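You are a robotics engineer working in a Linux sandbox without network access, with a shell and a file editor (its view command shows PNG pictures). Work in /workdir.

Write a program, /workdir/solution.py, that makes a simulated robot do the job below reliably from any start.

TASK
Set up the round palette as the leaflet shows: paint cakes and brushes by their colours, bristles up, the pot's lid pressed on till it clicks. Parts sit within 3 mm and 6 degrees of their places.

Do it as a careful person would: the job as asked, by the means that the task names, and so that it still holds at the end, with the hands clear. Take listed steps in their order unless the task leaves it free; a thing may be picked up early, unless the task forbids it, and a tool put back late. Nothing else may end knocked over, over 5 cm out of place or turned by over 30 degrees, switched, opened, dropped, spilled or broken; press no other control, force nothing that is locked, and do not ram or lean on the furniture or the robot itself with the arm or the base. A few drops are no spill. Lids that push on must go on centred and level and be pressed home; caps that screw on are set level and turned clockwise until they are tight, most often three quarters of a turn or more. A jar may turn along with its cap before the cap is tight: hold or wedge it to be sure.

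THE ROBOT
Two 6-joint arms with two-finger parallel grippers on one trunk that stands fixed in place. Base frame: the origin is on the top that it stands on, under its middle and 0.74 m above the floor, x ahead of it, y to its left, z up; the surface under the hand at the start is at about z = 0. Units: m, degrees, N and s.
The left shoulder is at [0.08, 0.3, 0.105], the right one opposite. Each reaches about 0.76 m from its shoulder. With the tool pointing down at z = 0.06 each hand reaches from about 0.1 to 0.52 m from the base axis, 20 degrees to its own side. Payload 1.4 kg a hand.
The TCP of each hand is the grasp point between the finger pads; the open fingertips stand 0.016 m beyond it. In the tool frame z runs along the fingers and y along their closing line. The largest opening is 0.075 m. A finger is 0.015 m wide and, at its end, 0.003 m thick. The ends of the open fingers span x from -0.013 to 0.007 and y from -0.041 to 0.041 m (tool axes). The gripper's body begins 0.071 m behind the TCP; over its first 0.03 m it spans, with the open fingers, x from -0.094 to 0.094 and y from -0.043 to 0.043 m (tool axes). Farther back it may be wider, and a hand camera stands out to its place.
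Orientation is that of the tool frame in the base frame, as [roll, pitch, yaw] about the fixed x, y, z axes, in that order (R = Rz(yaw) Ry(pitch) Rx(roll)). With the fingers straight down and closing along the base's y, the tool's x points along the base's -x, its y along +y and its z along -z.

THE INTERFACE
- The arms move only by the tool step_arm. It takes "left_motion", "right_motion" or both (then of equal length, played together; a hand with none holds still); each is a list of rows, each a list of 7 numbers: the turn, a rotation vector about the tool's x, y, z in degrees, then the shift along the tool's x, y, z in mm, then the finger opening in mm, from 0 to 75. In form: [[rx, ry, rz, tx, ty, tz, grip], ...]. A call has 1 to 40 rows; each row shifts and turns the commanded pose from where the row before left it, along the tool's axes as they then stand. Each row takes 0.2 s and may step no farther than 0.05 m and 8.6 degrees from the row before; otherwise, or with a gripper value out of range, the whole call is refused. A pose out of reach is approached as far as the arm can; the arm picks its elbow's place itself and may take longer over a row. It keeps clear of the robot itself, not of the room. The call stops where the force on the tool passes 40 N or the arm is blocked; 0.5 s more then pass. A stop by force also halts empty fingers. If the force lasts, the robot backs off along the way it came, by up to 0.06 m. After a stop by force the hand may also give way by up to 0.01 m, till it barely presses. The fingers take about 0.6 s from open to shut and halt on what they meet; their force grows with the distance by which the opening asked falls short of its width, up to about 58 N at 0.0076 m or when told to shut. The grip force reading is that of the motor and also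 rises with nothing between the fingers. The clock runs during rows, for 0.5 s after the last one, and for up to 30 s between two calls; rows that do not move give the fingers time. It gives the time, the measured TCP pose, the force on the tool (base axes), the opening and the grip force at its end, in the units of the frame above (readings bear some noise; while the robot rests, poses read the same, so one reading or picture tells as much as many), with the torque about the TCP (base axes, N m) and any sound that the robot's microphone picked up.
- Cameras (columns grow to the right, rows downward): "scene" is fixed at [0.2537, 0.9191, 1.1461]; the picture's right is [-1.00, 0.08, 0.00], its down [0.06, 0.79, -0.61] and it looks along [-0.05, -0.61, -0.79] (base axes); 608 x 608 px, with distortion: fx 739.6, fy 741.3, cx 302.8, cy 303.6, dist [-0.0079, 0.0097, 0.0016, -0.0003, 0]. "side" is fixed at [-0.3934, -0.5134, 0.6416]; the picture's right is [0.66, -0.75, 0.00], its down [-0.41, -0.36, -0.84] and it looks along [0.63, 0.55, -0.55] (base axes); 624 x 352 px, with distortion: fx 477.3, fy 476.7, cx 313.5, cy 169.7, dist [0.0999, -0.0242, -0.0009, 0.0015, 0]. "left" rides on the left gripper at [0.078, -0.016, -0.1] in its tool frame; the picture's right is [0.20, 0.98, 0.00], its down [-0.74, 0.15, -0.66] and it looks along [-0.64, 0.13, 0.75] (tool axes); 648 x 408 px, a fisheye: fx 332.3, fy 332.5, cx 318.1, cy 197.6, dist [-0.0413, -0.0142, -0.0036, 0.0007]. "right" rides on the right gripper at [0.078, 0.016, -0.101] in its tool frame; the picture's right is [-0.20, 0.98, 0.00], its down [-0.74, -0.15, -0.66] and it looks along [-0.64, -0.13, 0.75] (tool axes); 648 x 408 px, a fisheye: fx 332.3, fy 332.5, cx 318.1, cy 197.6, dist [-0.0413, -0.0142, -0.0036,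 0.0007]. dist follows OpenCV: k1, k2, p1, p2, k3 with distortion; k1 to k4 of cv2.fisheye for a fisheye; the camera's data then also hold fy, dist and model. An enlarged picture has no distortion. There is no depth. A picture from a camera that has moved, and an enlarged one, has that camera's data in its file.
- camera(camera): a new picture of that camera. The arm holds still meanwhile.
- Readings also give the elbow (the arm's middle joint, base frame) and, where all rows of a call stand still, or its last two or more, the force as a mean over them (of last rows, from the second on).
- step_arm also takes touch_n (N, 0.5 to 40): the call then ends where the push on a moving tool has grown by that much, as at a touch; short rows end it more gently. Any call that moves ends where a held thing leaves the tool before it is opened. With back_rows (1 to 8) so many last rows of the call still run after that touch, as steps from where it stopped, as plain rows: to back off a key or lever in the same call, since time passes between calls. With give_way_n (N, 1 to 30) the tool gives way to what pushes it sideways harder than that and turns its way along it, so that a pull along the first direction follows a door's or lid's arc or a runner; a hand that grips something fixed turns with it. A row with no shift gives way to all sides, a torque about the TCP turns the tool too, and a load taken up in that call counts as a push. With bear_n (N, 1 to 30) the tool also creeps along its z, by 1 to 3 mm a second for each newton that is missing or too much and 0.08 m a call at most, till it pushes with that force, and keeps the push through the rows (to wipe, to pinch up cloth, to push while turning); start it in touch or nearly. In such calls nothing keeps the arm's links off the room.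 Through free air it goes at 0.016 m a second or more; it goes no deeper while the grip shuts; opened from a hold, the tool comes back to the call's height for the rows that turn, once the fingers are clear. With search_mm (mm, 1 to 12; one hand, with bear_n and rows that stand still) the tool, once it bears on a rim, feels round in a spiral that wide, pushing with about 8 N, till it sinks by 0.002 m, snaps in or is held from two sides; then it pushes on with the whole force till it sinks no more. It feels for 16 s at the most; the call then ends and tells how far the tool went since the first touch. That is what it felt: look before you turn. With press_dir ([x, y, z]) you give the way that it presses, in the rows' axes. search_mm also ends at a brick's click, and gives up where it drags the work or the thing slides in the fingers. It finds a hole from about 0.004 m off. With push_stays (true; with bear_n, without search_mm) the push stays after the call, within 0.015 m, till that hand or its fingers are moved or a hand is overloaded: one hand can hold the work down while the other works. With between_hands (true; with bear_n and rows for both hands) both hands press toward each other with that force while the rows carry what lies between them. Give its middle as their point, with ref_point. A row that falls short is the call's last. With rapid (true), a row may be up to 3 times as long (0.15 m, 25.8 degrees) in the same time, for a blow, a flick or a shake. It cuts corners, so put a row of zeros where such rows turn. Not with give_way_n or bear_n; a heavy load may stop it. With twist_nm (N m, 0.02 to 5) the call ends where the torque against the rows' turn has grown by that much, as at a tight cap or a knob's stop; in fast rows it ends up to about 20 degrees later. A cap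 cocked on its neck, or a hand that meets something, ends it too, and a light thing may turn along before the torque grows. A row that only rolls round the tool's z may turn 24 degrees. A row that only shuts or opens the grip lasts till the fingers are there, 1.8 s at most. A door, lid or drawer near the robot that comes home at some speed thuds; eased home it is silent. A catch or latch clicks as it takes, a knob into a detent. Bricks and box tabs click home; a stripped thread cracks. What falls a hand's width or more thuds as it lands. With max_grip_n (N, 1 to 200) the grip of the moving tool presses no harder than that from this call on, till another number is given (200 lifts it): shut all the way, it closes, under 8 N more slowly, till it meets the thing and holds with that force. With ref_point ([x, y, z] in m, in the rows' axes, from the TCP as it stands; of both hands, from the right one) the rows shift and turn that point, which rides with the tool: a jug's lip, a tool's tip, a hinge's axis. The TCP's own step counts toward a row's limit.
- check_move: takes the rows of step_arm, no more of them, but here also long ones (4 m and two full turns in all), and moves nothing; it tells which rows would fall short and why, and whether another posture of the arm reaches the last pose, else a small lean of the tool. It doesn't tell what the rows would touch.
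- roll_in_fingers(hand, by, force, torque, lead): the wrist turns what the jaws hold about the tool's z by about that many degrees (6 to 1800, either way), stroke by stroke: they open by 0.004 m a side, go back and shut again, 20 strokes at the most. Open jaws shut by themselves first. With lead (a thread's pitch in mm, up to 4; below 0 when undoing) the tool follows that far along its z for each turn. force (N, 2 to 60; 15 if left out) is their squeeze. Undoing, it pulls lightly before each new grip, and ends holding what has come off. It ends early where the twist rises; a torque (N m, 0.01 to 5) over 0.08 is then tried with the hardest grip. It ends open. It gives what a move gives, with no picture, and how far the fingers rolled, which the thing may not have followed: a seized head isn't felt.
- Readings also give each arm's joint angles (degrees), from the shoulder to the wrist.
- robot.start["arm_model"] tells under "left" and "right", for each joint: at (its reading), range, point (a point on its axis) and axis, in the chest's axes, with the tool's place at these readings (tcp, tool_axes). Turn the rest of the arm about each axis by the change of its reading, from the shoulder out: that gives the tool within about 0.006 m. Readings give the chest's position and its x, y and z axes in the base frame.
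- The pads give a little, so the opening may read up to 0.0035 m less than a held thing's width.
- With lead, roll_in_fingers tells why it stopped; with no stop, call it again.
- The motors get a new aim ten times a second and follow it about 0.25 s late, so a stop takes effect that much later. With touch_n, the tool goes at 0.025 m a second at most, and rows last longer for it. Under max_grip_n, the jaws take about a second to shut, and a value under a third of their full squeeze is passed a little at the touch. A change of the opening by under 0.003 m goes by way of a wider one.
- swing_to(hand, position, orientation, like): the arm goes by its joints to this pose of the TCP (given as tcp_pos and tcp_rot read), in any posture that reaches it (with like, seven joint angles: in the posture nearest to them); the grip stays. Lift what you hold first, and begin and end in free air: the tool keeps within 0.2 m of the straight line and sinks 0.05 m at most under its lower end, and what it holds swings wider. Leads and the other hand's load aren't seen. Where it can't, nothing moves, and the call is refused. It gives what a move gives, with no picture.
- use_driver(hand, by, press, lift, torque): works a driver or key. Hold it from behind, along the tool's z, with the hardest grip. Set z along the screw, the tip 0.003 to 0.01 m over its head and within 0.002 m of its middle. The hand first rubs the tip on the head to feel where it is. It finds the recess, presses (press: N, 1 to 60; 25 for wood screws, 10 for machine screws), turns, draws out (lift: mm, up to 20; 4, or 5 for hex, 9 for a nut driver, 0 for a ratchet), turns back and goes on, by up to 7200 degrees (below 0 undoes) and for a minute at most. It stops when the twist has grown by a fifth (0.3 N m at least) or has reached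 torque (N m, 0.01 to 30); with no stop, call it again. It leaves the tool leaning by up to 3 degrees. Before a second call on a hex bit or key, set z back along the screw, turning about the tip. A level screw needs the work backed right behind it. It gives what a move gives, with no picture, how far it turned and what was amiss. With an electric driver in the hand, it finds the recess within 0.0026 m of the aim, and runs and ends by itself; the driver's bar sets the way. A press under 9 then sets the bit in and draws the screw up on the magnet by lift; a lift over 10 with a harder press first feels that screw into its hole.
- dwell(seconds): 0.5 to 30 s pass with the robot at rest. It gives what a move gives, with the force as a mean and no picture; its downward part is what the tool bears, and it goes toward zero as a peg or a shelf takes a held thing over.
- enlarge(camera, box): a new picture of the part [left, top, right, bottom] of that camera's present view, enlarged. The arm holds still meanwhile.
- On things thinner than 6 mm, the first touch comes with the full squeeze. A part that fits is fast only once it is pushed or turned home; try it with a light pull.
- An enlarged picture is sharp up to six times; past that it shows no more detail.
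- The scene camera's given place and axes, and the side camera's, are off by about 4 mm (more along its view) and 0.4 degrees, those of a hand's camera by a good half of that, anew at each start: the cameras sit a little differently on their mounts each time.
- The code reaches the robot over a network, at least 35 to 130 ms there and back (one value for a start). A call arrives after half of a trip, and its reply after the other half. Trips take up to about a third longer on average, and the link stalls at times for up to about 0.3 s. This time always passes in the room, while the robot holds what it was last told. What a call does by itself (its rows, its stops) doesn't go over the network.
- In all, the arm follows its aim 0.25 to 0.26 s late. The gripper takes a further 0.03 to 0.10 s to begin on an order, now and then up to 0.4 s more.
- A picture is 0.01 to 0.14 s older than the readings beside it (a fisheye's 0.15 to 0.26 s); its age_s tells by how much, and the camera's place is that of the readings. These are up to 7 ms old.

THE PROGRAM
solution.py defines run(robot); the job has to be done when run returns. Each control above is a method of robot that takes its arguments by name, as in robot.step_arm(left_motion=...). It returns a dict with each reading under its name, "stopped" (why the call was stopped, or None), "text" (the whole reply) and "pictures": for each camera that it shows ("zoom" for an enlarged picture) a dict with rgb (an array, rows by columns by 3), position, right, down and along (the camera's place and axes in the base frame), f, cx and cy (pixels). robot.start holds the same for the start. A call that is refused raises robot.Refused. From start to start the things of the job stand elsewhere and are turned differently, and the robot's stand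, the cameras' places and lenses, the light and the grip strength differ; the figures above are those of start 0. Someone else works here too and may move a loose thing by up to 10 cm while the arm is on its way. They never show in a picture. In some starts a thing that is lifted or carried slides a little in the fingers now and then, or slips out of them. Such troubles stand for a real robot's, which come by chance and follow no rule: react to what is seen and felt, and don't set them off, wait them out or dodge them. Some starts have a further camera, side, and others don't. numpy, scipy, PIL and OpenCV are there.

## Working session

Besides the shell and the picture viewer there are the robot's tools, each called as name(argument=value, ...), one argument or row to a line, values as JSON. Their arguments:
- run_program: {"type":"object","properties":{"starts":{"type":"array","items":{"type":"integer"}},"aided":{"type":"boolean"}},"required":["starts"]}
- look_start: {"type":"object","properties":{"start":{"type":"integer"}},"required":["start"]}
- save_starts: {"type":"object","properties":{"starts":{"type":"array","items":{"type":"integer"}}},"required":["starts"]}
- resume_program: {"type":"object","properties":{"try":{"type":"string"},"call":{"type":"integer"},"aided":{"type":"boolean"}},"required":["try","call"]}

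Start 0 reads:
t: 0.0
left_tcp_pos: [0.398, 0.2979, 0.1227]
left_tcp_rot: [-179.9, 0.1, -179.8]
left_wrist_force: [-0.1, 0.1, -0.5]
left_ft_torque: [0.0, -0.02, -0.01]
left_gripper_width: 0.0749
left_finger_force: 0.0
left_joint angles: [0.2, 24.7, 0.0, 75.0, 80.3, 89.9, 0.4]
left_elbow: [0.1891, 0.2986, 0.3435]
right_tcp_pos: [0.3998, -0.2978, 0.1308]
right_tcp_rot: [179.8, 0.5, 180.0]
right_wrist_force: [-0.6, 0.4, 0.3]
right_ft_torque: [0.0, -0.03, 0.0]
right_gripper_width: 0.0751
right_finger_force: 0.0
right_joint angles: [0.3, 24.8, 0.0, 72.9, 81.8, 89.8, 0.2]
right_elbow: [0.1864, -0.3, 0.347]
chest position: [-0.0, -0.0001, 0.1049]
chest axes: [[1.0, 0.0, 0.0], [0.0, 1.0, 0.0], [0.0, 0.0, 1.0]]
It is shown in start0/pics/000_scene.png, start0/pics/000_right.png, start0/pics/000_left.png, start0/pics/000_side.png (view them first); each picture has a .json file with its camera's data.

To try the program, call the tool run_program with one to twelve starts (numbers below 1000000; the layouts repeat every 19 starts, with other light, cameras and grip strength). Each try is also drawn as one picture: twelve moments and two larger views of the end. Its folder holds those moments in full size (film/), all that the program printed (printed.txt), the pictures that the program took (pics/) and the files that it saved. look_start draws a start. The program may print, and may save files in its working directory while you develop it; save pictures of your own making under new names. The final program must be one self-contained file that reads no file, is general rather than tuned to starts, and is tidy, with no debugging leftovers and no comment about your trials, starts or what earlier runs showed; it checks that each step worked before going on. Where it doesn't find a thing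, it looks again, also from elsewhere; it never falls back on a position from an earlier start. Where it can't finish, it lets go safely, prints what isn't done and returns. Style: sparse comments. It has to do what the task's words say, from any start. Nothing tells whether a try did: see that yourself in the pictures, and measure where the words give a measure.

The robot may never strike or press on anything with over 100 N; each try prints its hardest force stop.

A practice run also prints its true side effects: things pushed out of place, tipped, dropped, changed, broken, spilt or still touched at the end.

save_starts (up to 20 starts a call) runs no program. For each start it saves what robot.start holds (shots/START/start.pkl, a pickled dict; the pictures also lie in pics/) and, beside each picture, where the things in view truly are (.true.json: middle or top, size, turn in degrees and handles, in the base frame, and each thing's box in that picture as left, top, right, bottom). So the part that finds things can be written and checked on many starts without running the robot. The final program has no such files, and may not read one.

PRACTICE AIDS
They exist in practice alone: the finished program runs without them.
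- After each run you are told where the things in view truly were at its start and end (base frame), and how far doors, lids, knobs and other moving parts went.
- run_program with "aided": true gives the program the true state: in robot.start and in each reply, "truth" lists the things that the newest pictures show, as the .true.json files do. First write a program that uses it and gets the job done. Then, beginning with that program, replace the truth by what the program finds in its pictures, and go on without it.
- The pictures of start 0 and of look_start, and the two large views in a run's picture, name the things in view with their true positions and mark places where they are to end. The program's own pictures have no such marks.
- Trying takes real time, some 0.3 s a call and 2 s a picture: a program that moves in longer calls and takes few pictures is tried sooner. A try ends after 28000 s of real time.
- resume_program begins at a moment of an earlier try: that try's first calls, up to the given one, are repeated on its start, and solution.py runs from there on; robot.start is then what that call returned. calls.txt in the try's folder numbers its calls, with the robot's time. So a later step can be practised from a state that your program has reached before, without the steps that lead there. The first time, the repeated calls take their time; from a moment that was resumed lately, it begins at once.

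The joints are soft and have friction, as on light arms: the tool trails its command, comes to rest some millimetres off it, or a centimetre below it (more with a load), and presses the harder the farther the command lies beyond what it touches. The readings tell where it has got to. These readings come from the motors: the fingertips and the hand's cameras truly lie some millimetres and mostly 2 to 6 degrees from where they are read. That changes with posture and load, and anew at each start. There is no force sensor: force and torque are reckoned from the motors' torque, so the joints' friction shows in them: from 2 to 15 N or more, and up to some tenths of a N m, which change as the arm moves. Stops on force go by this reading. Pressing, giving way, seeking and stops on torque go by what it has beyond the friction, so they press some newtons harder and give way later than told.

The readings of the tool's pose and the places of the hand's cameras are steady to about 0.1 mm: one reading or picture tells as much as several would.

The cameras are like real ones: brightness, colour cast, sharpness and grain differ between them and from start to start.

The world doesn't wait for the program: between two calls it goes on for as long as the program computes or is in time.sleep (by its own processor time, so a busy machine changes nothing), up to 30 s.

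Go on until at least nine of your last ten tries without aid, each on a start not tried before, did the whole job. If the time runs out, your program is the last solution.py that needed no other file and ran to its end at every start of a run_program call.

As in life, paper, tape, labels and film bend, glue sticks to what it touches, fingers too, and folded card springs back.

```bash
cd /workdir; ls -laR . | head -60; nproc; free -g; python3 -c "import cv2, numpy, scipy; print(cv2.__version__, numpy.__version__, scipy.__version__)"; for f in start0/pics/*.json; do echo $f; cat $f; echo; done
```

```text
.:
total 16
drwxr-xr-x  4 agent agent 4096 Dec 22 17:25 .
drwxr-xr-x 22 root  root  4096 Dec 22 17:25 ..
drwxr-xr-x  2 agent agent 4096 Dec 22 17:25 pics
drwxr-xr-x  3 agent agent 4096 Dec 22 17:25 start0

./pics:
total 8
drwxr-xr-x 2 agent agent 4096 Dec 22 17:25 .
drwxr-xr-x 4 agent agent 4096 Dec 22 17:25 ..

./start0:
total 12
drwxr-xr-x 3 agent agent 4096 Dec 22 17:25 .
drwxr-xr-x 4 agent agent 4096 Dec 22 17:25 ..
drwxr-xr-x 2 agent agent 4096 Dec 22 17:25 pics

./start0/pics:
total 1436
drwxr-xr-x 2 agent agent   4096 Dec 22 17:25 .
drwxr-xr-x 3 agent agent   4096 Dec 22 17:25 ..
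-rw-r--r-- 1 agent agent    272 Jan  1  1970 000_left.json
-rw-r--r-- 1 agent agent 318558 Jan  1  1970 000_left.png
-rw-r--r-- 1 agent agent    277 Jan  1  1970 000_right.json
-rw-r--r-- 1 agent agent 298588 Jan  1  1970 000_right.png
-rw-r--r-- 1 agent agent    277 Jan  1  1970 000_scene.json
-rw-r--r-- 1 agent agent 475143 Jan  1  1970 000_scene.png
-rw-r--r-- 1 agent agent    278 Jan  1  1970 000_side.json
-rw-r--r-- 1 agent agent 344423 Jan  1  1970 000_side.png
2
               total        used        free      shared  buff/cache   available
Mem:               3           0           3           0           0           3
Swap:              0           0           0
4.12.0 2.3.5 1.16.1
start0/pics/000_left.json
{"position": [0.32, 0.281, 0.223], "right": [-0.205, 0.9787, -0.0014], "down": [0.7374, 0.1555, 0.6573], "along": [0.6436, 0.1337, -0.7537], "f": 332.3, "cx": 318.1, "cy": 197.6, "fy": 332.5, "dist": [-0.0413, -0.0142, -0.0036, 0.0007], "model": "fisheye", "age_s": 0.217}
start0/pics/000_right.json
{"position": [0.3212, -0.282, 0.2313], "right": [0.2033, 0.9791, 0.0044], "down": [0.7327, -0.1552, 0.6626], "along": [0.6495, -0.1315, -0.7489], "f": 332.3, "cx": 318.1, "cy": 197.6, "fy": 332.5, "dist": [-0.0413, -0.0142, -0.0036, 0.0007], "model": "fisheye", "age_s": 0.221}
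start0/pics/000_scene.json
{"position": [0.2537, 0.9191, 1.1461], "right": [-0.9971, 0.0766, 0.0], "down": [0.0606, 0.7886, -0.6119], "along": [-0.0469, -0.6101, -0.7909], "f": 739.6, "cx": 302.8, "cy": 303.6, "fy": 741.3, "dist": [-0.0079, 0.0097, 0.0016, -0.0003, 0], "model": "radial", "age_s": 0.078}
start0/pics/000_side.json
{"position": [-0.3934, -0.5134, 0.6416], "right": [0.6569, -0.754, 0.0], "down": [-0.4136, -0.3604, -0.8361], "along": [0.6304, 0.5492, -0.5486], "f": 477.3, "cx": 313.5, "cy": 169.7, "fy": 476.7, "dist": [0.0999, -0.0242, -0.0009, 0.0015, 0], "model": "radial", "age_s": 0.056}
```

View /workdir/start0/pics/000_scene.png

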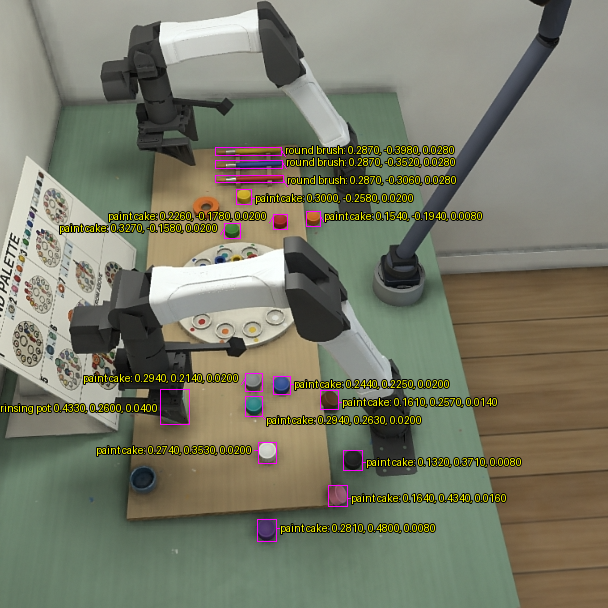

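View /workdir/start0/pics/000_right.png

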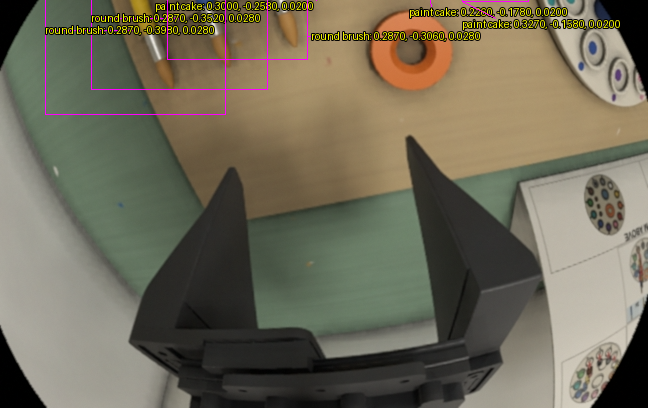

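View /workdir/start0/pics/000_left.png

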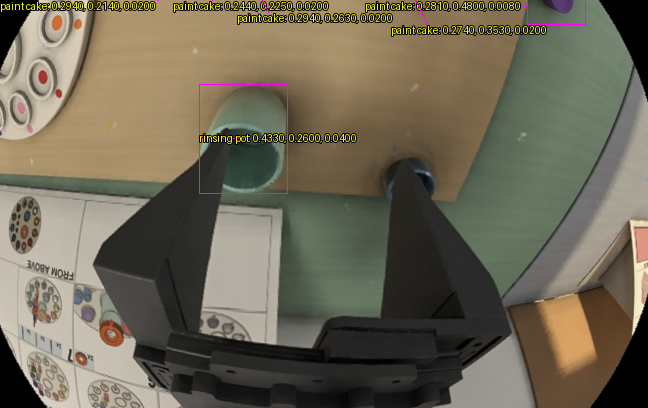

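View /workdir/start0/pics/000_side.png

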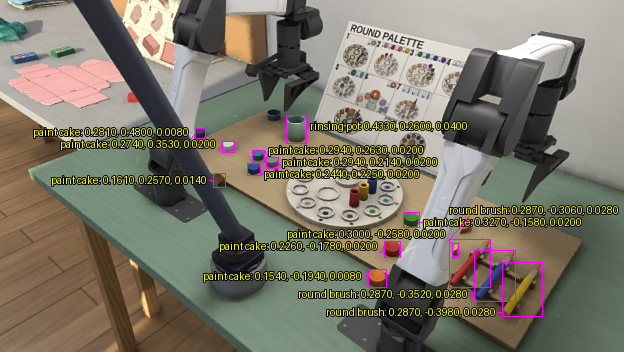

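save_starts(
  starts=[0,1,2,3,4,5,6,7,8,9,10,11,12,13,14,15,16,17,18],
)

```text
shots/0: start.pkl, pics/000_scene.true.json, pics/000_right.true.json, pics/000_left.true.json, pics/000_side.true.json
shots/1: start.pkl, pics/000_scene.true.json, pics/000_right.true.json, pics/000_left.true.json, pics/000_side.true.json
shots/2: start.pkl, pics/000_scene.true.json, pics/000_right.true.json, pics/000_left.true.json, pics/000_side.true.json
shots/3: start.pkl, pics/000_scene.true.json, pics/000_right.true.json, pics/000_left.true.json, pics/000_side.true.json
shots/4: start.pkl, pics/000_scene.true.json, pics/000_right.true.json, pics/000_left.true.json, pics/000_side.true.json
shots/5: start.pkl, pics/000_scene.true.json, pics/000_right.true.json, pics/000_left.true.json, pics/000_side.true.json
shots/6: start.pkl, pics/000_scene.true.json, pics/000_right.true.json, pics/000_left.true.json, pics/000_side.true.json
shots/7: start.pkl, pics/000_scene.true.json, pics/000_right.true.json, pics/000_left.true.json, pics/000_side.true.json
shots/8: start.pkl, pics/000_scene.true.json, pics/000_right.true.json, pics/000_left.true.json, pics/000_side.true.json
shots/9: start.pkl, pics/000_scene.true.json, pics/000_right.true.json, pics/000_left.true.json, pics/000_side.true.json
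shots/10: start.pkl, pics/000_scene.true.json, pics/000_right.true.json, pics/000_left.true.json, pics/000_side.true.json
shots/11: start.pkl, pics/000_scene.true.json, pics/000_right.true.json, pics/000_left.true.json, pics/000_side.true.json
shots/12: start.pkl, pics/000_scene.true.json, pics/000_right.true.json, pics/000_left.true.json, pics/000_side.true.json
shots/13: start.pkl, pics/000_scene.true.json, pics/000_right.true.json, pics/000_left.true.json, pics/000_side.true.json
shots/14: start.pkl, pics/000_scene.true.json, pics/000_right.true.json, pics/000_left.true.json, pics/000_side.true.json
shots/15: start.pkl, pics/000_scene.true.json, pics/000_right.true.json, pics/000_left.true.json, pics/000_side.true.json
shots/16: start.pkl, pics/000_scene.true.json, pics/000_right.true.json, pics/000_left.true.json, pics/000_side.true.json
shots/17: start.pkl, pics/000_scene.true.json, pics/000_right.true.json, pics/000_left.true.json, pics/000_side.true.json
shots/18: start.pkl, pics/000_scene.true.json, pics/000_right.true.json, pics/000_left.true.json, pics/000_side.true.json
```

```bash
cd /workdir; ls -la shots/0 shots/0/pics; cat shots/0/pics/000_scene.true.json; echo; cat shots/0/pics/000_left.true.json; python3 -c "
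import pickle,pprint
s=pickle.load(open('shots/0/start.pkl','rb'))
for k,v in s.items():
    if k=='pictures':
        for c,p in v.items():
            print(c,{a:(b.shape if a=='rgb' else b) for a,b in p.items()})
    else: print(k,':',v)
"
```

```text
shots/0:
total 3296
drwxr-xr-x  3 agent agent    4096 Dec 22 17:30 .
drwxr-xr-x 21 agent agent    4096 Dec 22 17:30 ..
drwxr-xr-x  2 agent agent    4096 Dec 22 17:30 pics
-rw-r--r--  1 agent agent 3359696 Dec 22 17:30 start.pkl

shots/0/pics:
total 1436
drwxr-xr-x 2 agent agent   4096 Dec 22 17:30 .
drwxr-xr-x 3 agent agent   4096 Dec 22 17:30 ..
-rw-r--r-- 1 agent agent    272 Jan  1  1970 000_left.json
-rw-r--r-- 1 agent agent 323157 Jan  1  1970 000_left.png
-rw-r--r-- 1 agent agent   2458 Jan  1  1970 000_left.true.json
-rw-r--r-- 1 agent agent    277 Jan  1  1970 000_right.json
-rw-r--r-- 1 agent agent 304507 Jan  1  1970 000_right.png
-rw-r--r-- 1 agent agent   2456 Jan  1  1970 000_right.true.json
-rw-r--r-- 1 agent agent    277 Jan  1  1970 000_scene.json
-rw-r--r-- 1 agent agent 464881 Jan  1  1970 000_scene.png
-rw-r--r-- 1 agent agent   2747 Jan  1  1970 000_scene.true.json
-rw-r--r-- 1 agent agent    278 Jan  1  1970 000_side.json
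-rw-r--r-- 1 agent agent 330720 Jan  1  1970 000_side.png
-rw-r--r-- 1 agent agent   2689 Jan  1  1970 000_side.true.json
{"time_s": 0.0, "things": [{"name": "paint cake", "centre": [0.3, -0.258, 0.02], "size": [0.03, 0.03, 0.016], "yaw": 51.0, "tilt": 0, "foot_top_z": [0.012, 0.028], "box": [236, 189, 251, 204]}, {"name": "paint cake", "centre": [0.154, -0.194, 0.008], "size": [0.03, 0.03, 0.016], "yaw": -7.0, "tilt": 0, "foot_top_z": [0.0, 0.016], "box": [306, 211, 320, 226]}, {"name": "paint cake", "centre": [0.226, -0.178, 0.02], "size": [0.03, 0.03, 0.016], "yaw": -90.0, "tilt": 0, "foot_top_z": [0.012, 0.028], "box": [273, 214, 287, 229]}, {"name": "paint cake", "centre": [0.164, 0.434, 0.016], "size": [0.03, 0.03, 0.016], "yaw": 141.0, "tilt": 47, "foot_top_z": [-0.005, 0.036], "box": [328, 485, 347, 506]}, {"name": "paint cake", "centre": [0.281, 0.48, 0.008], "size": [0.03, 0.03, 0.016], "yaw": -66.0, "tilt": 0, "foot_top_z": [0.0, 0.016], "box": [257, 519, 276, 541]}, {"name": "paint cake", "centre": [0.244, 0.225, 0.02], "size": [0.03, 0.03, 0.016], "yaw": 76.0, "tilt": 0, "foot_top_z": [0.012, 0.028], "box": [273, 376, 290, 394]}, {"name": "paint cake", "centre": [0.294, 0.263, 0.02], "size": [0.03, 0.03, 0.016], "yaw": -90.0, "tilt": 0, "foot_top_z": [0.012, 0.028], "box": [245, 396, 262, 416]}, {"name": "paint cake", "centre": [0.327, -0.158, 0.02], "size": [0.03, 0.03, 0.016], "yaw": -55.0, "tilt": 0, "foot_top_z": [0.012, 0.028], "box": [224, 223, 240, 238]}, {"name": "paint cake", "centre": [0.161, 0.257, 0.014], "size": [0.03, 0.03, 0.016], "yaw": 134.0, "tilt": 34, "foot_top_z": [-0.004, 0.033], "box": [320, 390, 338, 409]}, {"name": "paint cake", "centre": [0.132, 0.371, 0.008], "size": [0.03, 0.03, 0.016], "yaw": 119.0, "tilt": 0, "foot_top_z": [0.0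, 0.016], "box": [343, 450, 362, 470]}, {"name": "paint cake", "centre": [0.294, 0.214, 0.02], "size": [0.03, 0.03, 0.016], "yaw": 104.0, "tilt": 0, "foot_top_z": [0.012, 0.028], "box": [245, 373, 262, 391]}, {"name": "paint cake", "centre": [0.274, 0.353, 0.02], "size": [0.03, 0.03, 0.016], "yaw": -161.0, "tilt": 0, "foot_top_z": [0.012, 0.028], "box": [258, 442, 276, 463]}, {"name": "round brush", "centre": [0.287, -0.352, 0.028], "size": [0.012, 0.012, 0.15], "yaw": -90.0, "tilt": 90, "foot_top_z": [0.022, 0.034], "box": [215, 160, 282, 168]}, {"name": "round brush", "centre": [0.287, -0.398, 0.028], "size": [0.012, 0.012, 0.15], "yaw": -90.0, "tilt": 90, "foot_top_z": [0.022, 0.034], "box": [215, 147, 281, 155]}, {"name": "round brush", "centre": [0.287, -0.306, 0.028], "size": [0.012, 0.012, 0.15], "yaw": -90.0, "tilt": 90, "foot_top_z": [0.022, 0.034], "box": [215, 175, 283, 182]}, {"name": "rinsing pot", "centre": [0.433, 0.26, 0.04], "size": [0.05, 0.05, 0.056], "yaw": 26.0, "tilt": 0, "foot_top_z": [0.012, 0.068], "box": [160, 389, 189, 424]}]}
{"time_s": 0.0, "things": [{"name": "paint cake", "centre": [0.3, -0.258, 0.02], "size": [0.03, 0.03, 0.016], "yaw": 51.0, "tilt": 0, "foot_top_z": [0.012, 0.028]}, {"name": "paint cake", "centre": [0.154, -0.194, 0.008], "size": [0.03, 0.03, 0.016], "yaw": -7.0, "tilt": 0, "foot_top_z": [0.0, 0.016]}, {"name": "paint cake", "centre": [0.226, -0.178, 0.02], "size": [0.03, 0.03, 0.016], "yaw": -90.0, "tilt": 0, "foot_top_z": [0.012, 0.028]}, {"name": "paint cake", "centre": [0.164, 0.434, 0.016], "size": [0.03, 0.03, 0.016], "yaw": 141.0, "tilt": 47, "foot_top_z": [-0.005, 0.036]}, {"name": "paint cake", "centre": [0.281, 0.48, 0.008], "size": [0.03, 0.03, 0.016], "yaw": -66.0, "tilt": 0, "foot_top_z": [0.0, 0.016], "box":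 [527, -36, 585, 24]}, {"name": "paint cake", "centre": [0.244, 0.225, 0.02], "size": [0.03, 0.03, 0.016], "yaw": 76.0, "tilt": 0, "foot_top_z": [0.012, 0.028], "box": [173, -144, 251, -102]}, {"name": "paint cake", "centre": [0.294, 0.263, 0.02], "size": [0.03, 0.03, 0.016], "yaw": -90.0, "tilt": 0, "foot_top_z": [0.012, 0.028], "box": [237, -99, 299, -51]}, {"name": "paint cake", "centre": [0.327, -0.158, 0.02], "size": [0.03, 0.03, 0.016], "yaw": -55.0, "tilt": 0, "foot_top_z": [0.012, 0.028]}, {"name": "paint cake", "centre": [0.161, 0.257, 0.014], "size": [0.03, 0.03, 0.016], "yaw": 134.0, "tilt": 34, "foot_top_z": [-0.004, 0.033]}, {"name": "paint cake", "centre": [0.132, 0.371, 0.008], "size": [0.03, 0.03, 0.016], "yaw": 119.0, "tilt": 0, "foot_top_z": [0.0, 0.016]}, {"name": "paint cake", "centre": [0.294, 0.214, 0.02], "size": [0.03, 0.03, 0.016], "yaw": 104.0, "tilt": 0, "foot_top_z": [0.012, 0.028], "box": [151, -99, 227, -39]}, {"name": "paint cake", "centre": [0.274, 0.353, 0.02], "size": [0.03, 0.03, 0.016], "yaw": -161.0, "tilt": 0, "foot_top_z": [0.012, 0.028], "box": [391, -104, 463, -49]}, {"name": "round brush", "centre": [0.287, -0.352, 0.028], "size": [0.012, 0.012, 0.15], "yaw": -90.0, "tilt": 90, "foot_top_z": [0.022, 0.034]}, {"name": "round brush", "centre": [0.287, -0.398, 0.028], "size": [0.012, 0.012, 0.15], "yaw": -90.0, "tilt": 90, "foot_top_z": [0.022, 0.034]}, {"name": "round brush", "centre": [0.287, -0.306, 0.028], "size": [0.012, 0.012, 0.15], "yaw": -90.0, "tilt": 90, "foot_top_z": [0.022, 0.034]}, {"name": "rinsing pot", "centre": [0.433, 0.26, 0.04], "size": [0.05, 0.05, 0.056], "yaw": 26.0, "tilt": 0, "foot_top_z": [0.012, 0.068], "box": [199, 84, 287, 193]}]}stopped : None
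text : t: 0.0
left_tcp_pos: [0.398, 0.2979, 0.1227]
left_tcp_rot: [-179.9, 0.1, -179.8]
left_wrist_force: [-0.1, 0.1, -0.5]
left_ft_torque: [0.0, -0.02, -0.01]
left_gripper_width: 0.0749
left_finger_force: 0.0
left_joint angles: [0.2, 24.7, 0.0, 75.0, 80.3, 89.9, 0.4]
left_elbow: [0.1891, 0.2986, 0.3435]
right_tcp_pos: [0.3998, -0.2978, 0.1308]
right_tcp_rot: [179.8, 0.5, 180.0]
right_wrist_force: [-0.6, 0.4, 0.3]
right_ft_torque: [0.0, -0.03, 0.0]
right_gripper_width: 0.0751
right_finger_force: 0.0
right_joint angles: [0.3, 24.8, 0.0, 72.9, 81.8, 89.8, 0.2]
right_elbow: [0.1864, -0.3, 0.347]
chest position: [-0.0, -0.0001, 0.1049]
chest axes: [[1.0, 0.0, 0.0], [0.0, 1.0, 0.0], [0.0, 0.0, 1.0]]
t : 0.0
left_tcp_pos : [0.398, 0.2979, 0.1227]
left_tcp_rot : [-179.9, 0.1, -179.8]
left_wrist_force : [-0.1, 0.1, -0.5]
left_ft_torque : [0.0, -0.02, -0.01]
left_gripper_width : 0.0749
left_finger_force : 0.0
left_joint angles : [0.2, 24.7, 0.0, 75.0, 80.3, 89.9, 0.4]
left_elbow : [0.1891, 0.2986, 0.3435]
right_tcp_pos : [0.3998, -0.2978, 0.1308]
right_tcp_rot : [179.8, 0.5, 180.0]
right_wrist_force : [-0.6, 0.4, 0.3]
right_ft_torque : [0.0, -0.03, 0.0]
right_gripper_width : 0.0751
right_finger_force : 0.0
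right_joint angles : [0.3, 24.8, 0.0, 72.9, 81.8, 89.8, 0.2]
right_elbow : [0.1864, -0.3, 0.347]
chest position : [-0.0, -0.0001, 0.1049]
chest axes : [[1.0, 0.0, 0.0], [0.0, 1.0, 0.0], [0.0, 0.0, 1.0]]
scene {'position': array([0.2537, 0.9191, 1.1461]), 'right': array([-0.9971,  0.0766,  0.    ]), 'down': array([ 0.0606,  0.7886, -0.6119]), 'along': array([-0.0469, -0.6101, -0.7909]), 'f': 739.6, 'cx': 302.8, 'cy': 303.6, 'fy': 741.3, 'dist': array([-0.0079,  0.0097,  0.0016, -0.0003,  0.    ]), 'model': 'radial', 'age_s': 0.078, 'rgb': (608, 608, 3)}
right {'position': array([ 0.3212, -0.282 ,  0.2313]), 'right': array([0.2033, 0.9791, 0.0044]), 'down': array([ 0.7327, -0.1552,  0.6626]), 'along': array([ 0.6495, -0.1315, -0.7489]), 'f': 332.3, 'cx': 318.1, 'cy': 197.6, 'fy': 332.5, 'dist': array([-0.0413, -0.0142, -0.0036,  0.0007]), 'model': 'fisheye', 'age_s': 0.221, 'rgb': (408, 648, 3)}
left {'position': array([0.32 , 0.281, 0.223]), 'right': array([-0.205 ,  0.9787, -0.0014]), 'down': array([0.7374, 0.1555, 0.6573]), 'along': array([ 0.6436,  0.1337, -0.7537]), 'f': 332.3, 'cx': 318.1, 'cy': 197.6, 'fy': 332.5, 'dist': array([-0.0413, -0.0142, -0.0036,  0.0007]), 'model': 'fisheye', 'age_s': 0.217, 'rgb': (408, 648, 3)}
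side {'position': array([-0.3934, -0.5134,  0.6416]), 'right': array([ 0.6569, -0.754 ,  0.    ]), 'down': array([-0.4136, -0.3604, -0.8361]), 'along': array([ 0.6304,  0.5492, -0.5486]), 'f': 477.3, 'cx': 313.5, 'cy': 169.7, 'fy': 476.7, 'dist': array([ 0.0999, -0.0242, -0.0009,  0.0015,  0.    ]), 'model': 'radial', 'age_s': 0.056, 'rgb': (352, 624, 3)}
arm_model : {'left': {'at': [0.24, 24.69, 0.0, 74.98, 80.26, 89.92, 0.4], 'range': [[-148.0, 173.0], [-88.0, 118.0], [0.0, 0.0], [2.0, 175.0], [-88.0, 88.0], [2.0, 178.0], [-118.0, 118.0]], 'point': [[0.06, 0.3, -0.0409], [0.08, 0.2999, 0.0], [0.08, 0.2999, 0.0], [0.1903, 0.2994, 0.2399], [0.4419, 0.2984, 0.2579], [0.4815, 0.2982, 0.1839], [0.442, 0.2984, 0.1486]], 'axis': [[0.0, 0.0, -1.0], [0.0042, 1.0, 0.0], [0.0, 0.0, 0.0], [0.0042, 1.0, 0.0], [0.0042, 1.0, 0.0], [1.0, -0.0042, 0.0012], [-0.0012, 0.0014, 1.0]], 'slides': [False, False, False, False, False, False, False], 'tcp': [0.3981, 0.298, 0.0175], 'tool_axes': [[-1.0, -0.0029, -0.0012], [-0.0029, 1.0, -0.0014], [0.0012, -0.0014, -1.0]]}, 'right': {'at': [0.27, 24.79, 0.0, 72.9, 81.82, 89.84, 0.25], 'range': [[-148.0, 173.0], [-88.0, 118.0], [0.0, 0.0], [2.0, 175.0], [-88.0, 88.0], [2.0, 178.0], [-118.0, 118.0]], 'point': [[0.06, -0.3, -0.0409], [0.08, -0.2999, 0.0], [0.08, -0.2999, 0.0], [0.1907, -0.2994, 0.2397], [0.4415, -0.2982, 0.2664], [0.4817, -0.298, 0.1927], [0.4425, -0.2981, 0.1571]], 'axis': [[0.0, 0.0, 1.0], [-0.0047, 1.0, 0.0], [0.0, 0.0, 0.0], [-0.0047, 1.0, 0.0], [-0.0047, 1.0, 0.0], [-1.0, -0.0047, -0.0086], [0.0086, 0.0027, -1.0]], 'slides': [False, False, False, False, False, False, False], 'tcp': [0.3996, -0.2978, 0.0257], 'tool_axes': [[-1.0, -0.0004, -0.0086], [-0.0004, 1.0, 0.0027], [0.0086, 0.0027, -1.0]]}}
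```

```bash
cd /workdir; cat > mont.py <<'E'
import sys, cv2, numpy as np
def mont(files, cols, out, scale=1.0, labels=None):
    ims=[cv2.imread(f) if isinstance(f,str) else f for f in files]
    ims=[cv2.resize(i,None,fx=scale,fy=scale,interpolation=cv2.INTER_CUBIC if scale>1 else cv2.INTER_AREA) for i in ims]
    h=max(i.shape[0] for i in ims); w=max(i.shape[1] for i in ims)
    rows=(len(ims)+cols-1)//cols
    M=np.zeros((rows*h,cols*w,3),np.uint8)
    for k,i in enumerate(ims):
        r,c=divmod(k,cols); M[r*h:r*h+i.shape[0],c*w:c*w+i.shape[1]]=i
        t=labels[k] if labels else (files[k][-28:] if isinstance(files[k],str) else str(k))
        cv2.putText(M,t,(c*w+3,r*h+14),0,0.45,(0,255,255),1)
    cv2.imwrite(out,M)
if __name__=='__main__':
    mont(sys.argv[4:],int(sys.argv[2]),sys.argv[1],float(sys.argv[3]))
E
mkdir -p v; python3 mont.py v/a.png 3 1 shots/{0,1,2,3,4,5}/pics/000_scene.png;python3 mont.py v/b.png 3 1 shots/{6,7,8,9,10,11}/pics/000_scene.png; python3 mont.py v/c.png 3 1 shots/{12,13,14,15,16,17,18}/pics/000_scene.png
python3 -c "
import json,pickle
for s in range(19):
    t=json.load(open(f'shots/{s}/pics/000_scene.true.json'))['things']
    st=pickle.load(open(f'shots/{s}/start.pkl','rb'))
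    print(s,list(st['pictures']),st['pictures']['scene']['position'],st['pictures']['scene']['f'],st['left_tcp_pos'],st['right_tcp_pos'])
    print('   cakes',' '.join('(%.2f,%.2f,%.3f%s)'%(*x['centre'],' T%d'%x['tilt'] if x['tilt'] else '') for x in t if x['name']=='paint cake'))
    print('   ',[(x['name'][:9],x['centre'],x['yaw'],x['tilt']) for x in t if x['name']!='paint cake'])
"
```

```text
0 ['scene', 'right', 'left', 'side'] [0.2537 0.9191 1.1461] 739.6 [0.398, 0.2979, 0.1227] [0.3998, -0.2978, 0.1308]
   cakes (0.30,-0.26,0.020) (0.15,-0.19,0.008) (0.23,-0.18,0.020) (0.16,0.43,0.016 T47) (0.28,0.48,0.008) (0.24,0.23,0.020) (0.29,0.26,0.020) (0.33,-0.16,0.020) (0.16,0.26,0.014 T34) (0.13,0.37,0.008) (0.29,0.21,0.020) (0.27,0.35,0.020)
    [('round bru', [0.287, -0.352, 0.028], -90.0, 90), ('round bru', [0.287, -0.398, 0.028], -90.0, 90), ('round bru', [0.287, -0.306, 0.028], -90.0, 90), ('rinsing p', [0.433, 0.26, 0.04], 26.0, 0)]
1 ['scene', 'right', 'left', 'side'] [-0.1699 -0.6897  0.8539] 579.3 [0.3979, 0.2979, 0.1318] [0.3989, -0.2982, 0.1308]
   cakes (0.29,-0.46,0.020) (0.16,-0.45,0.014 T34) (0.24,-0.40,0.020) (0.25,0.28,0.008) (0.28,0.21,0.020) (0.16,0.03,0.015 T37) (0.29,0.06,0.020) (0.30,-0.38,0.020) (0.18,0.08,0.020) (0.14,0.17,0.008) (0.30,-0.01,0.020) (0.30,0.13,0.020)
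    [('round bru', [0.287, -0.552, 0.028], -90.0, 90), ('round bru', [0.287, -0.598, 0.028], -90.0, 90), ('round bru', [0.287, -0.506, 0.028], -90.0, 90), ('rinsing p', [0.389, 0.065, 0.04], -57.0, 0)]
2 ['scene', 'right', 'left', 'side'] [-0.1503  0.2966  0.9294] 610.7 [0.4, 0.2975, 0.1154] [0.3987, -0.298, 0.1306]
   cakes (0.29,-0.44,0.020) (0.16,-0.45,0.014 T33) (0.24,-0.43,0.020) (0.21,0.18,0.020) (0.29,0.22,0.020) (0.13,-0.04,0.008) (0.31,0.07,0.020) (0.34,-0.42,0.020) (0.14,0.05,0.008) (0.18,0.12,0.020) (0.27,-0.02,0.020) (0.31,0.12,0.020)
    [('round bru', [0.287, -0.552, 0.028], -90.0, 90), ('round bru', [0.287, -0.598, 0.028], -90.0, 90), ('round bru', [0.287, -0.506, 0.028], -90.0, 90), ('rinsing p', [0.377, 0.039, 0.04], 29.0, 0)]
3 ['scene', 'right', 'left', 'side'] [0.2822 0.8917 1.1344] 723.1 [0.3976, 0.2978, 0.1317] [0.397, -0.2985, 0.1311]
   cakes (0.30,-0.23,0.020) (0.18,-0.26,0.020) (0.14,-0.17,0.008) (0.19,0.41,0.020) (0.28,0.46,0.015 T36) (0.23,0.19,0.020) (0.29,0.26,0.020) (0.30,-0.18,0.020) (0.24,0.28,0.020) (0.16,0.35,0.014 T34) (0.30,0.20,0.020) (0.33,0.35,0.020)
    [('round bru', [0.287, -0.352, 0.028], -90.0, 90), ('round bru', [0.287, -0.398, 0.028], -90.0, 90), ('round bru', [0.287, -0.306, 0.028], -90.0, 90), ('rinsing p', [0.396, 0.247, 0.04], 126.0, 0)]
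4 ['scene', 'right', 'left', 'side'] [ 0.5107 -0.5425  0.9432] 538.6 [0.3991, 0.298, 0.1217] [0.397, -0.2978, 0.132]
   cakes (0.29,-0.34,0.020) (0.19,-0.33,0.020) (0.23,-0.28,0.020) (0.15,0.34,0.015 T90) (0.25,0.28,0.020) (0.14,0.08,0.008) (0.33,0.16,0.020) (0.29,-0.29,0.020) (0.14,0.17,0.008) (0.15,0.26,0.008) (0.32,0.11,0.020) (0.30,0.23,0.020)
    [('round bru', [0.287, -0.452, 0.028], -90.0, 90), ('round bru', [0.287, -0.498, 0.028], -90.0, 90), ('round bru', [0.287, -0.406, 0.028], -90.0, 90), ('rinsing p', [0.407, 0.128, 0.04], -90.0, 0)]
5 ['scene', 'right', 'left', 'side'] [0.6167 1.2665 1.0071] 804.6 [0.3976, 0.2978, 0.1315] [0.3979, -0.2982, 0.1308]
   cakes (0.34,-0.44,0.020) (0.15,-0.44,0.015 T90) (0.26,-0.38,0.020) (0.22,0.23,0.020) (0.28,0.23,0.020) (0.19,-0.02,0.020) (0.29,0.06,0.020) (0.31,-0.38,0.020) (0.22,0.08,0.020) (0.23,0.13,0.020) (0.31,-0.03,0.020) (0.28,0.18,0.020)
    [('round bru', [0.287, -0.552, 0.028], -90.0, 90), ('round bru', [0.287, -0.598, 0.028], -90.0, 90), ('round bru', [0.287, -0.506, 0.028], -90.0, 90), ('rinsing p', [0.45, 0.021, 0.04], -153.0, 0)]
6 ['scene', 'right', 'left', 'side'] [0.5013 0.9736 0.9108] 778.1 [0.399, 0.2978, 0.1203] [0.3981, -0.2981, 0.1307]
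   cakes (0.29,-0.34,0.020) (0.23,-0.34,0.020) (0.20,-0.29,0.020) (0.21,0.27,0.020) (0.31,0.34,0.020) (0.13,0.07,0.008) (0.32,0.17,0.020) (0.34,-0.31,0.020) (0.15,0.20,0.008) (0.13,0.25,0.008) (0.30,0.10,0.020) (0.30,0.23,0.020)
    [('round bru', [0.287, -0.452, 0.028], -90.0, 90), ('round bru', [0.287, -0.498, 0.028], -90.0, 90), ('round bru', [0.287, -0.406, 0.028], -90.0, 90), ('rinsing p', [0.378, 0.083, 0.04], -101.0, 0)]
7 ['scene', 'right', 'left', 'side'] [ 0.0456 -0.6248  0.9354] 577.6 [0.3981, 0.2976, 0.1334] [0.3988, -0.2979, 0.1305]
   cakes (0.29,-0.34,0.020) (0.16,-0.31,0.015 T38) (0.23,-0.28,0.020) (0.23,0.29,0.020) (0.25,0.38,0.008) (0.23,0.09,0.020) (0.29,0.16,0.020) (0.33,-0.27,0.020) (0.23,0.16,0.020) (0.18,0.22,0.020) (0.28,0.08,0.020) (0.30,0.23,0.020)
    [('round bru', [0.287, -0.452, 0.028], -90.0, 90), ('round bru', [0.287, -0.498, 0.028], -90.0, 90), ('round bru', [0.287, -0.406, 0.028], -90.0, 90), ('rinsing p', [0.486, 0.178, 0.04], -35.0, 0)]
8 ['scene', 'right', 'left', 'side'] [ 0.5485 -0.6297  0.9257] 524.4 [0.3971, 0.2978, 0.1322] [0.398, -0.2978, 0.131]
   cakes (0.31,-0.42,0.020) (0.16,-0.42,0.015 T36) (0.15,-0.32,0.008) (0.19,0.20,0.020) (0.26,0.27,0.015 T90) (0.22,0.01,0.020) (0.25,0.06,0.020) (0.28,-0.36,0.020) (0.13,0.10,0.008) (0.13,0.15,0.008) (0.30,-0.01,0.020) (0.32,0.15,0.020)
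    [('round bru', [0.287, -0.552, 0.028], -90.0, 90), ('round bru', [0.287, -0.598, 0.028], -90.0, 90), ('round bru', [0.287, -0.506, 0.028], -90.0, 90), ('rinsing p', [0.407, 0.028, 0.04], -90.0, 0)]
9 ['scene', 'right', 'left', 'side'] [-0.1057  0.6474  0.7932] 549.7 [0.3977, 0.2977, 0.1344] [0.398, -0.2981, 0.1308]
   cakes (0.31,-0.13,0.020) (0.16,-0.18,0.014 T32) (0.16,-0.10,0.015 T40) (0.20,0.47,0.020) (0.37,0.45,0.020) (0.24,0.29,0.020) (0.29,0.36,0.020) (0.30,-0.08,0.020) (0.21,0.34,0.020) (0.16,0.42,0.014 T33) (0.30,0.29,0.020) (0.31,0.43,0.020)
    [('round bru', [0.287, -0.252, 0.028], -90.0, 90), ('round bru', [0.287, -0.298, 0.028], -90.0, 90), ('round bru', [0.287, -0.206, 0.028], -90.0, 90), ('rinsing p', [0.471, 0.318, 0.04], 77.0, 0)]
10 ['scene', 'right', 'left', 'side'] [-0.0154 -0.597   0.9053] 623.0 [0.3987, 0.2975, 0.1346] [0.3971, -0.2977, 0.1316]
   cakes (0.33,-0.35,0.020) (0.20,-0.37,0.020) (0.24,-0.26,0.020) (0.19,0.32,0.020) (0.27,0.33,0.020) (0.14,0.08,0.008) (0.31,0.14,0.020) (0.30,-0.28,0.020) (0.24,0.11,0.020) (0.23,0.21,0.020) (0.32,0.07,0.020) (0.31,0.23,0.020)
    [('round bru', [0.287, -0.452, 0.028], -90.0, 90), ('round bru', [0.287, -0.498, 0.028], -90.0, 90), ('round bru', [0.287, -0.406, 0.028], -90.0, 90), ('rinsing p', [0.407, 0.128, 0.04], -90.0, 0)]
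11 ['scene', 'right', 'left', 'side'] [-0.032   0.8609  0.9291] 804.6 [0.3991, 0.2982, 0.1191] [0.3989, -0.2976, 0.131]
   cakes (0.32,-0.47,0.020) (0.15,-0.48,0.008) (0.18,-0.38,0.020) (0.18,0.27,0.008) (0.28,0.27,0.015 T90) (0.16,-0.01,0.008) (0.30,0.04,0.020) (0.30,-0.38,0.020) (0.19,0.06,0.020) (0.13,0.09,0.008) (0.31,-0.02,0.020) (0.30,0.13,0.020)
    [('round bru', [0.287, -0.552, 0.028], -90.0, 90), ('round bru', [0.287, -0.598, 0.028], -90.0, 90), ('round bru', [0.287, -0.506, 0.028], -90.0, 90), ('rinsing p', [0.382, 0.054, 0.04], -134.0, 0)]
12 ['scene', 'right', 'left', 'side'] [-0.0665  0.9323  0.9353] 804.6 [0.3997, 0.2977, 0.1115] [0.3996, -0.2979, 0.1306]
   cakes (0.31,-0.33,0.020) (0.21,-0.34,0.020) (0.14,-0.24,0.008) (0.25,0.31,0.020) (0.33,0.37,0.008) (0.18,0.11,0.020) (0.34,0.13,0.020) (0.30,-0.28,0.020) (0.23,0.16,0.020) (0.19,0.23,0.020) (0.27,0.09,0.020) (0.32,0.23,0.020)
    [('round bru', [0.287, -0.452, 0.028], -90.0, 90), ('round bru', [0.287, -0.498, 0.028], -90.0, 90), ('round bru', [0.287, -0.406, 0.028], -90.0, 90), ('rinsing p', [0.477, 0.095, 0.04], -164.0, 0)]
13 ['scene', 'right', 'left', 'side'] [-0.109   0.9072  0.8202] 804.6 [0.3986, 0.2974, 0.1317] [0.3992, -0.2982, 0.1308]
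   cakes (0.29,-0.44,0.020) (0.23,-0.46,0.020) (0.16,-0.39,0.014 T33) (0.23,0.26,0.014 T34) (0.29,0.26,0.014 T36) (0.13,0.00,0.008) (0.31,0.08,0.020) (0.25,-0.38,0.020) (0.18,0.09,0.020) (0.31,0.00,0.020) (0.30,0.13,0.020)
    [('round bru', [0.287, -0.552, 0.028], -90.0, 90), ('round bru', [0.287, -0.598, 0.028], -90.0, 90), ('round bru', [0.287, -0.506, 0.028], -90.0, 90), ('rinsing p', [0.38, 0.102, 0.04], -39.0, 0), ('mixing di', [0.357, 0.186, 0.021], 149.0, 0)]
14 ['scene', 'right', 'left', 'side'] [-0.0542  0.2922  0.9502] 567.1 [0.3993, 0.2978, 0.1144] [0.1893, -0.5257, 0.1283]
   cakes (0.31,-0.45,0.020) (0.21,-0.45,0.020) (0.13,-0.41,0.008) (0.13,0.20,0.008) (0.32,0.23,0.020) (0.18,-0.03,0.020) (0.31,0.07,0.020) (0.30,-0.38,0.020) (0.22,0.04,0.020) (0.16,0.11,0.015 T90) (0.30,-0.01,0.020) (0.30,0.15,0.020)
    [('round bru', [0.287, -0.552, 0.028], -90.0, 90), ('round bru', [0.287, -0.598, 0.028], -90.0, 90), ('round bru', [0.287, -0.506, 0.028], -90.0, 90), ('rinsing p', [0.399, 0.064, 0.04], 107.0, 0)]
15 ['scene', 'right', 'left', 'side'] [-0.1188 -0.6023  0.9362] 571.6 [0.3988, 0.2979, 0.1265] [0.399, -0.298, 0.1307]
   cakes (0.29,-0.44,0.020) (0.23,-0.44,0.020) (0.23,-0.38,0.020) (0.16,0.19,0.015 T40) (0.31,0.22,0.020) (0.19,-0.03,0.020) (0.24,0.05,0.020) (0.34,-0.42,0.020) (0.18,0.04,0.020) (0.18,0.09,0.020) (0.34,-0.00,0.020) (0.25,0.14,0.020)
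    [('round bru', [0.287, -0.552, 0.028], -90.0, 90), ('round bru', [0.287, -0.598, 0.028], -90.0, 90), ('round bru', [0.287, -0.506, 0.028], -90.0, 90), ('rinsing p', [0.381, 0.058, 0.04], -173.0, 0)]
16 ['scene', 'right', 'left', 'side'] [-0.1667 -0.496   0.8809] 548.7 [0.3988, 0.2977, 0.1283] [0.3999, -0.2977, 0.13]
   cakes (0.32,-0.36,0.020) (0.15,-0.35,0.008) (0.22,-0.30,0.020) (0.25,0.37,0.008) (0.42,0.32,0.020) (0.20,0.10,0.020) (0.31,0.14,0.020) (0.30,-0.25,0.020) (0.23,0.16,0.020) (0.27,0.27,0.020) (0.30,0.10,0.020) (0.33,0.23,0.020)
    [('round bru', [0.287, -0.452, 0.028], -90.0, 90), ('round bru', [0.287, -0.498, 0.028], -90.0, 90), ('round bru', [0.287, -0.406, 0.028], -90.0, 90), ('rinsing p', [0.482, 0.094, 0.04], -14.0, 0)]
17 ['scene', 'right', 'left', 'side'] [-0.032   0.8673  1.0331] 804.6 [0.3983, 0.2979, 0.1314] [0.3985, -0.298, 0.1306]
   cakes (0.29,-0.34,0.020) (0.23,-0.34,0.020) (0.14,-0.31,0.008) (0.16,0.27,0.015 T37) (0.27,0.36,0.014 T34) (0.15,0.07,0.008) (0.31,0.15,0.020) (0.30,-0.28,0.020) (0.13,0.18,0.008) (0.24,0.24,0.020) (0.30,0.10,0.020) (0.30,0.23,0.020)
    [('round bru', [0.287, -0.452, 0.028], -90.0, 90), ('round bru', [0.287, -0.498, 0.028], -90.0, 90), ('round bru', [0.287, -0.406, 0.028], -90.0, 90), ('rinsing p', [0.403, 0.164, 0.04], 52.0, 0)]
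18 ['scene', 'right', 'left', 'side'] [ 0.5067 -0.6016  0.8899] 528.6 [0.3983, 0.2975, 0.1312] [0.3989, -0.2982, 0.1306]
   cakes (0.29,-0.34,0.020) (0.24,-0.33,0.020) (0.24,-0.26,0.020) (0.18,0.26,0.020) (0.33,0.32,0.020) (0.23,0.09,0.020) (0.29,0.14,0.020) (0.32,-0.26,0.020) (0.15,0.12,0.008) (0.18,0.19,0.020) (0.32,0.07,0.020) (0.30,0.23,0.020)
    [('round bru', [0.287, -0.452, 0.028], -90.0, 90), ('round bru', [0.287, -0.498, 0.028], -90.0, 90), ('round bru', [0.287, -0.406, 0.028], -90.0, 90), ('rinsing p', [0.406, 0.171, 0.04], 154.0, 0)]
```

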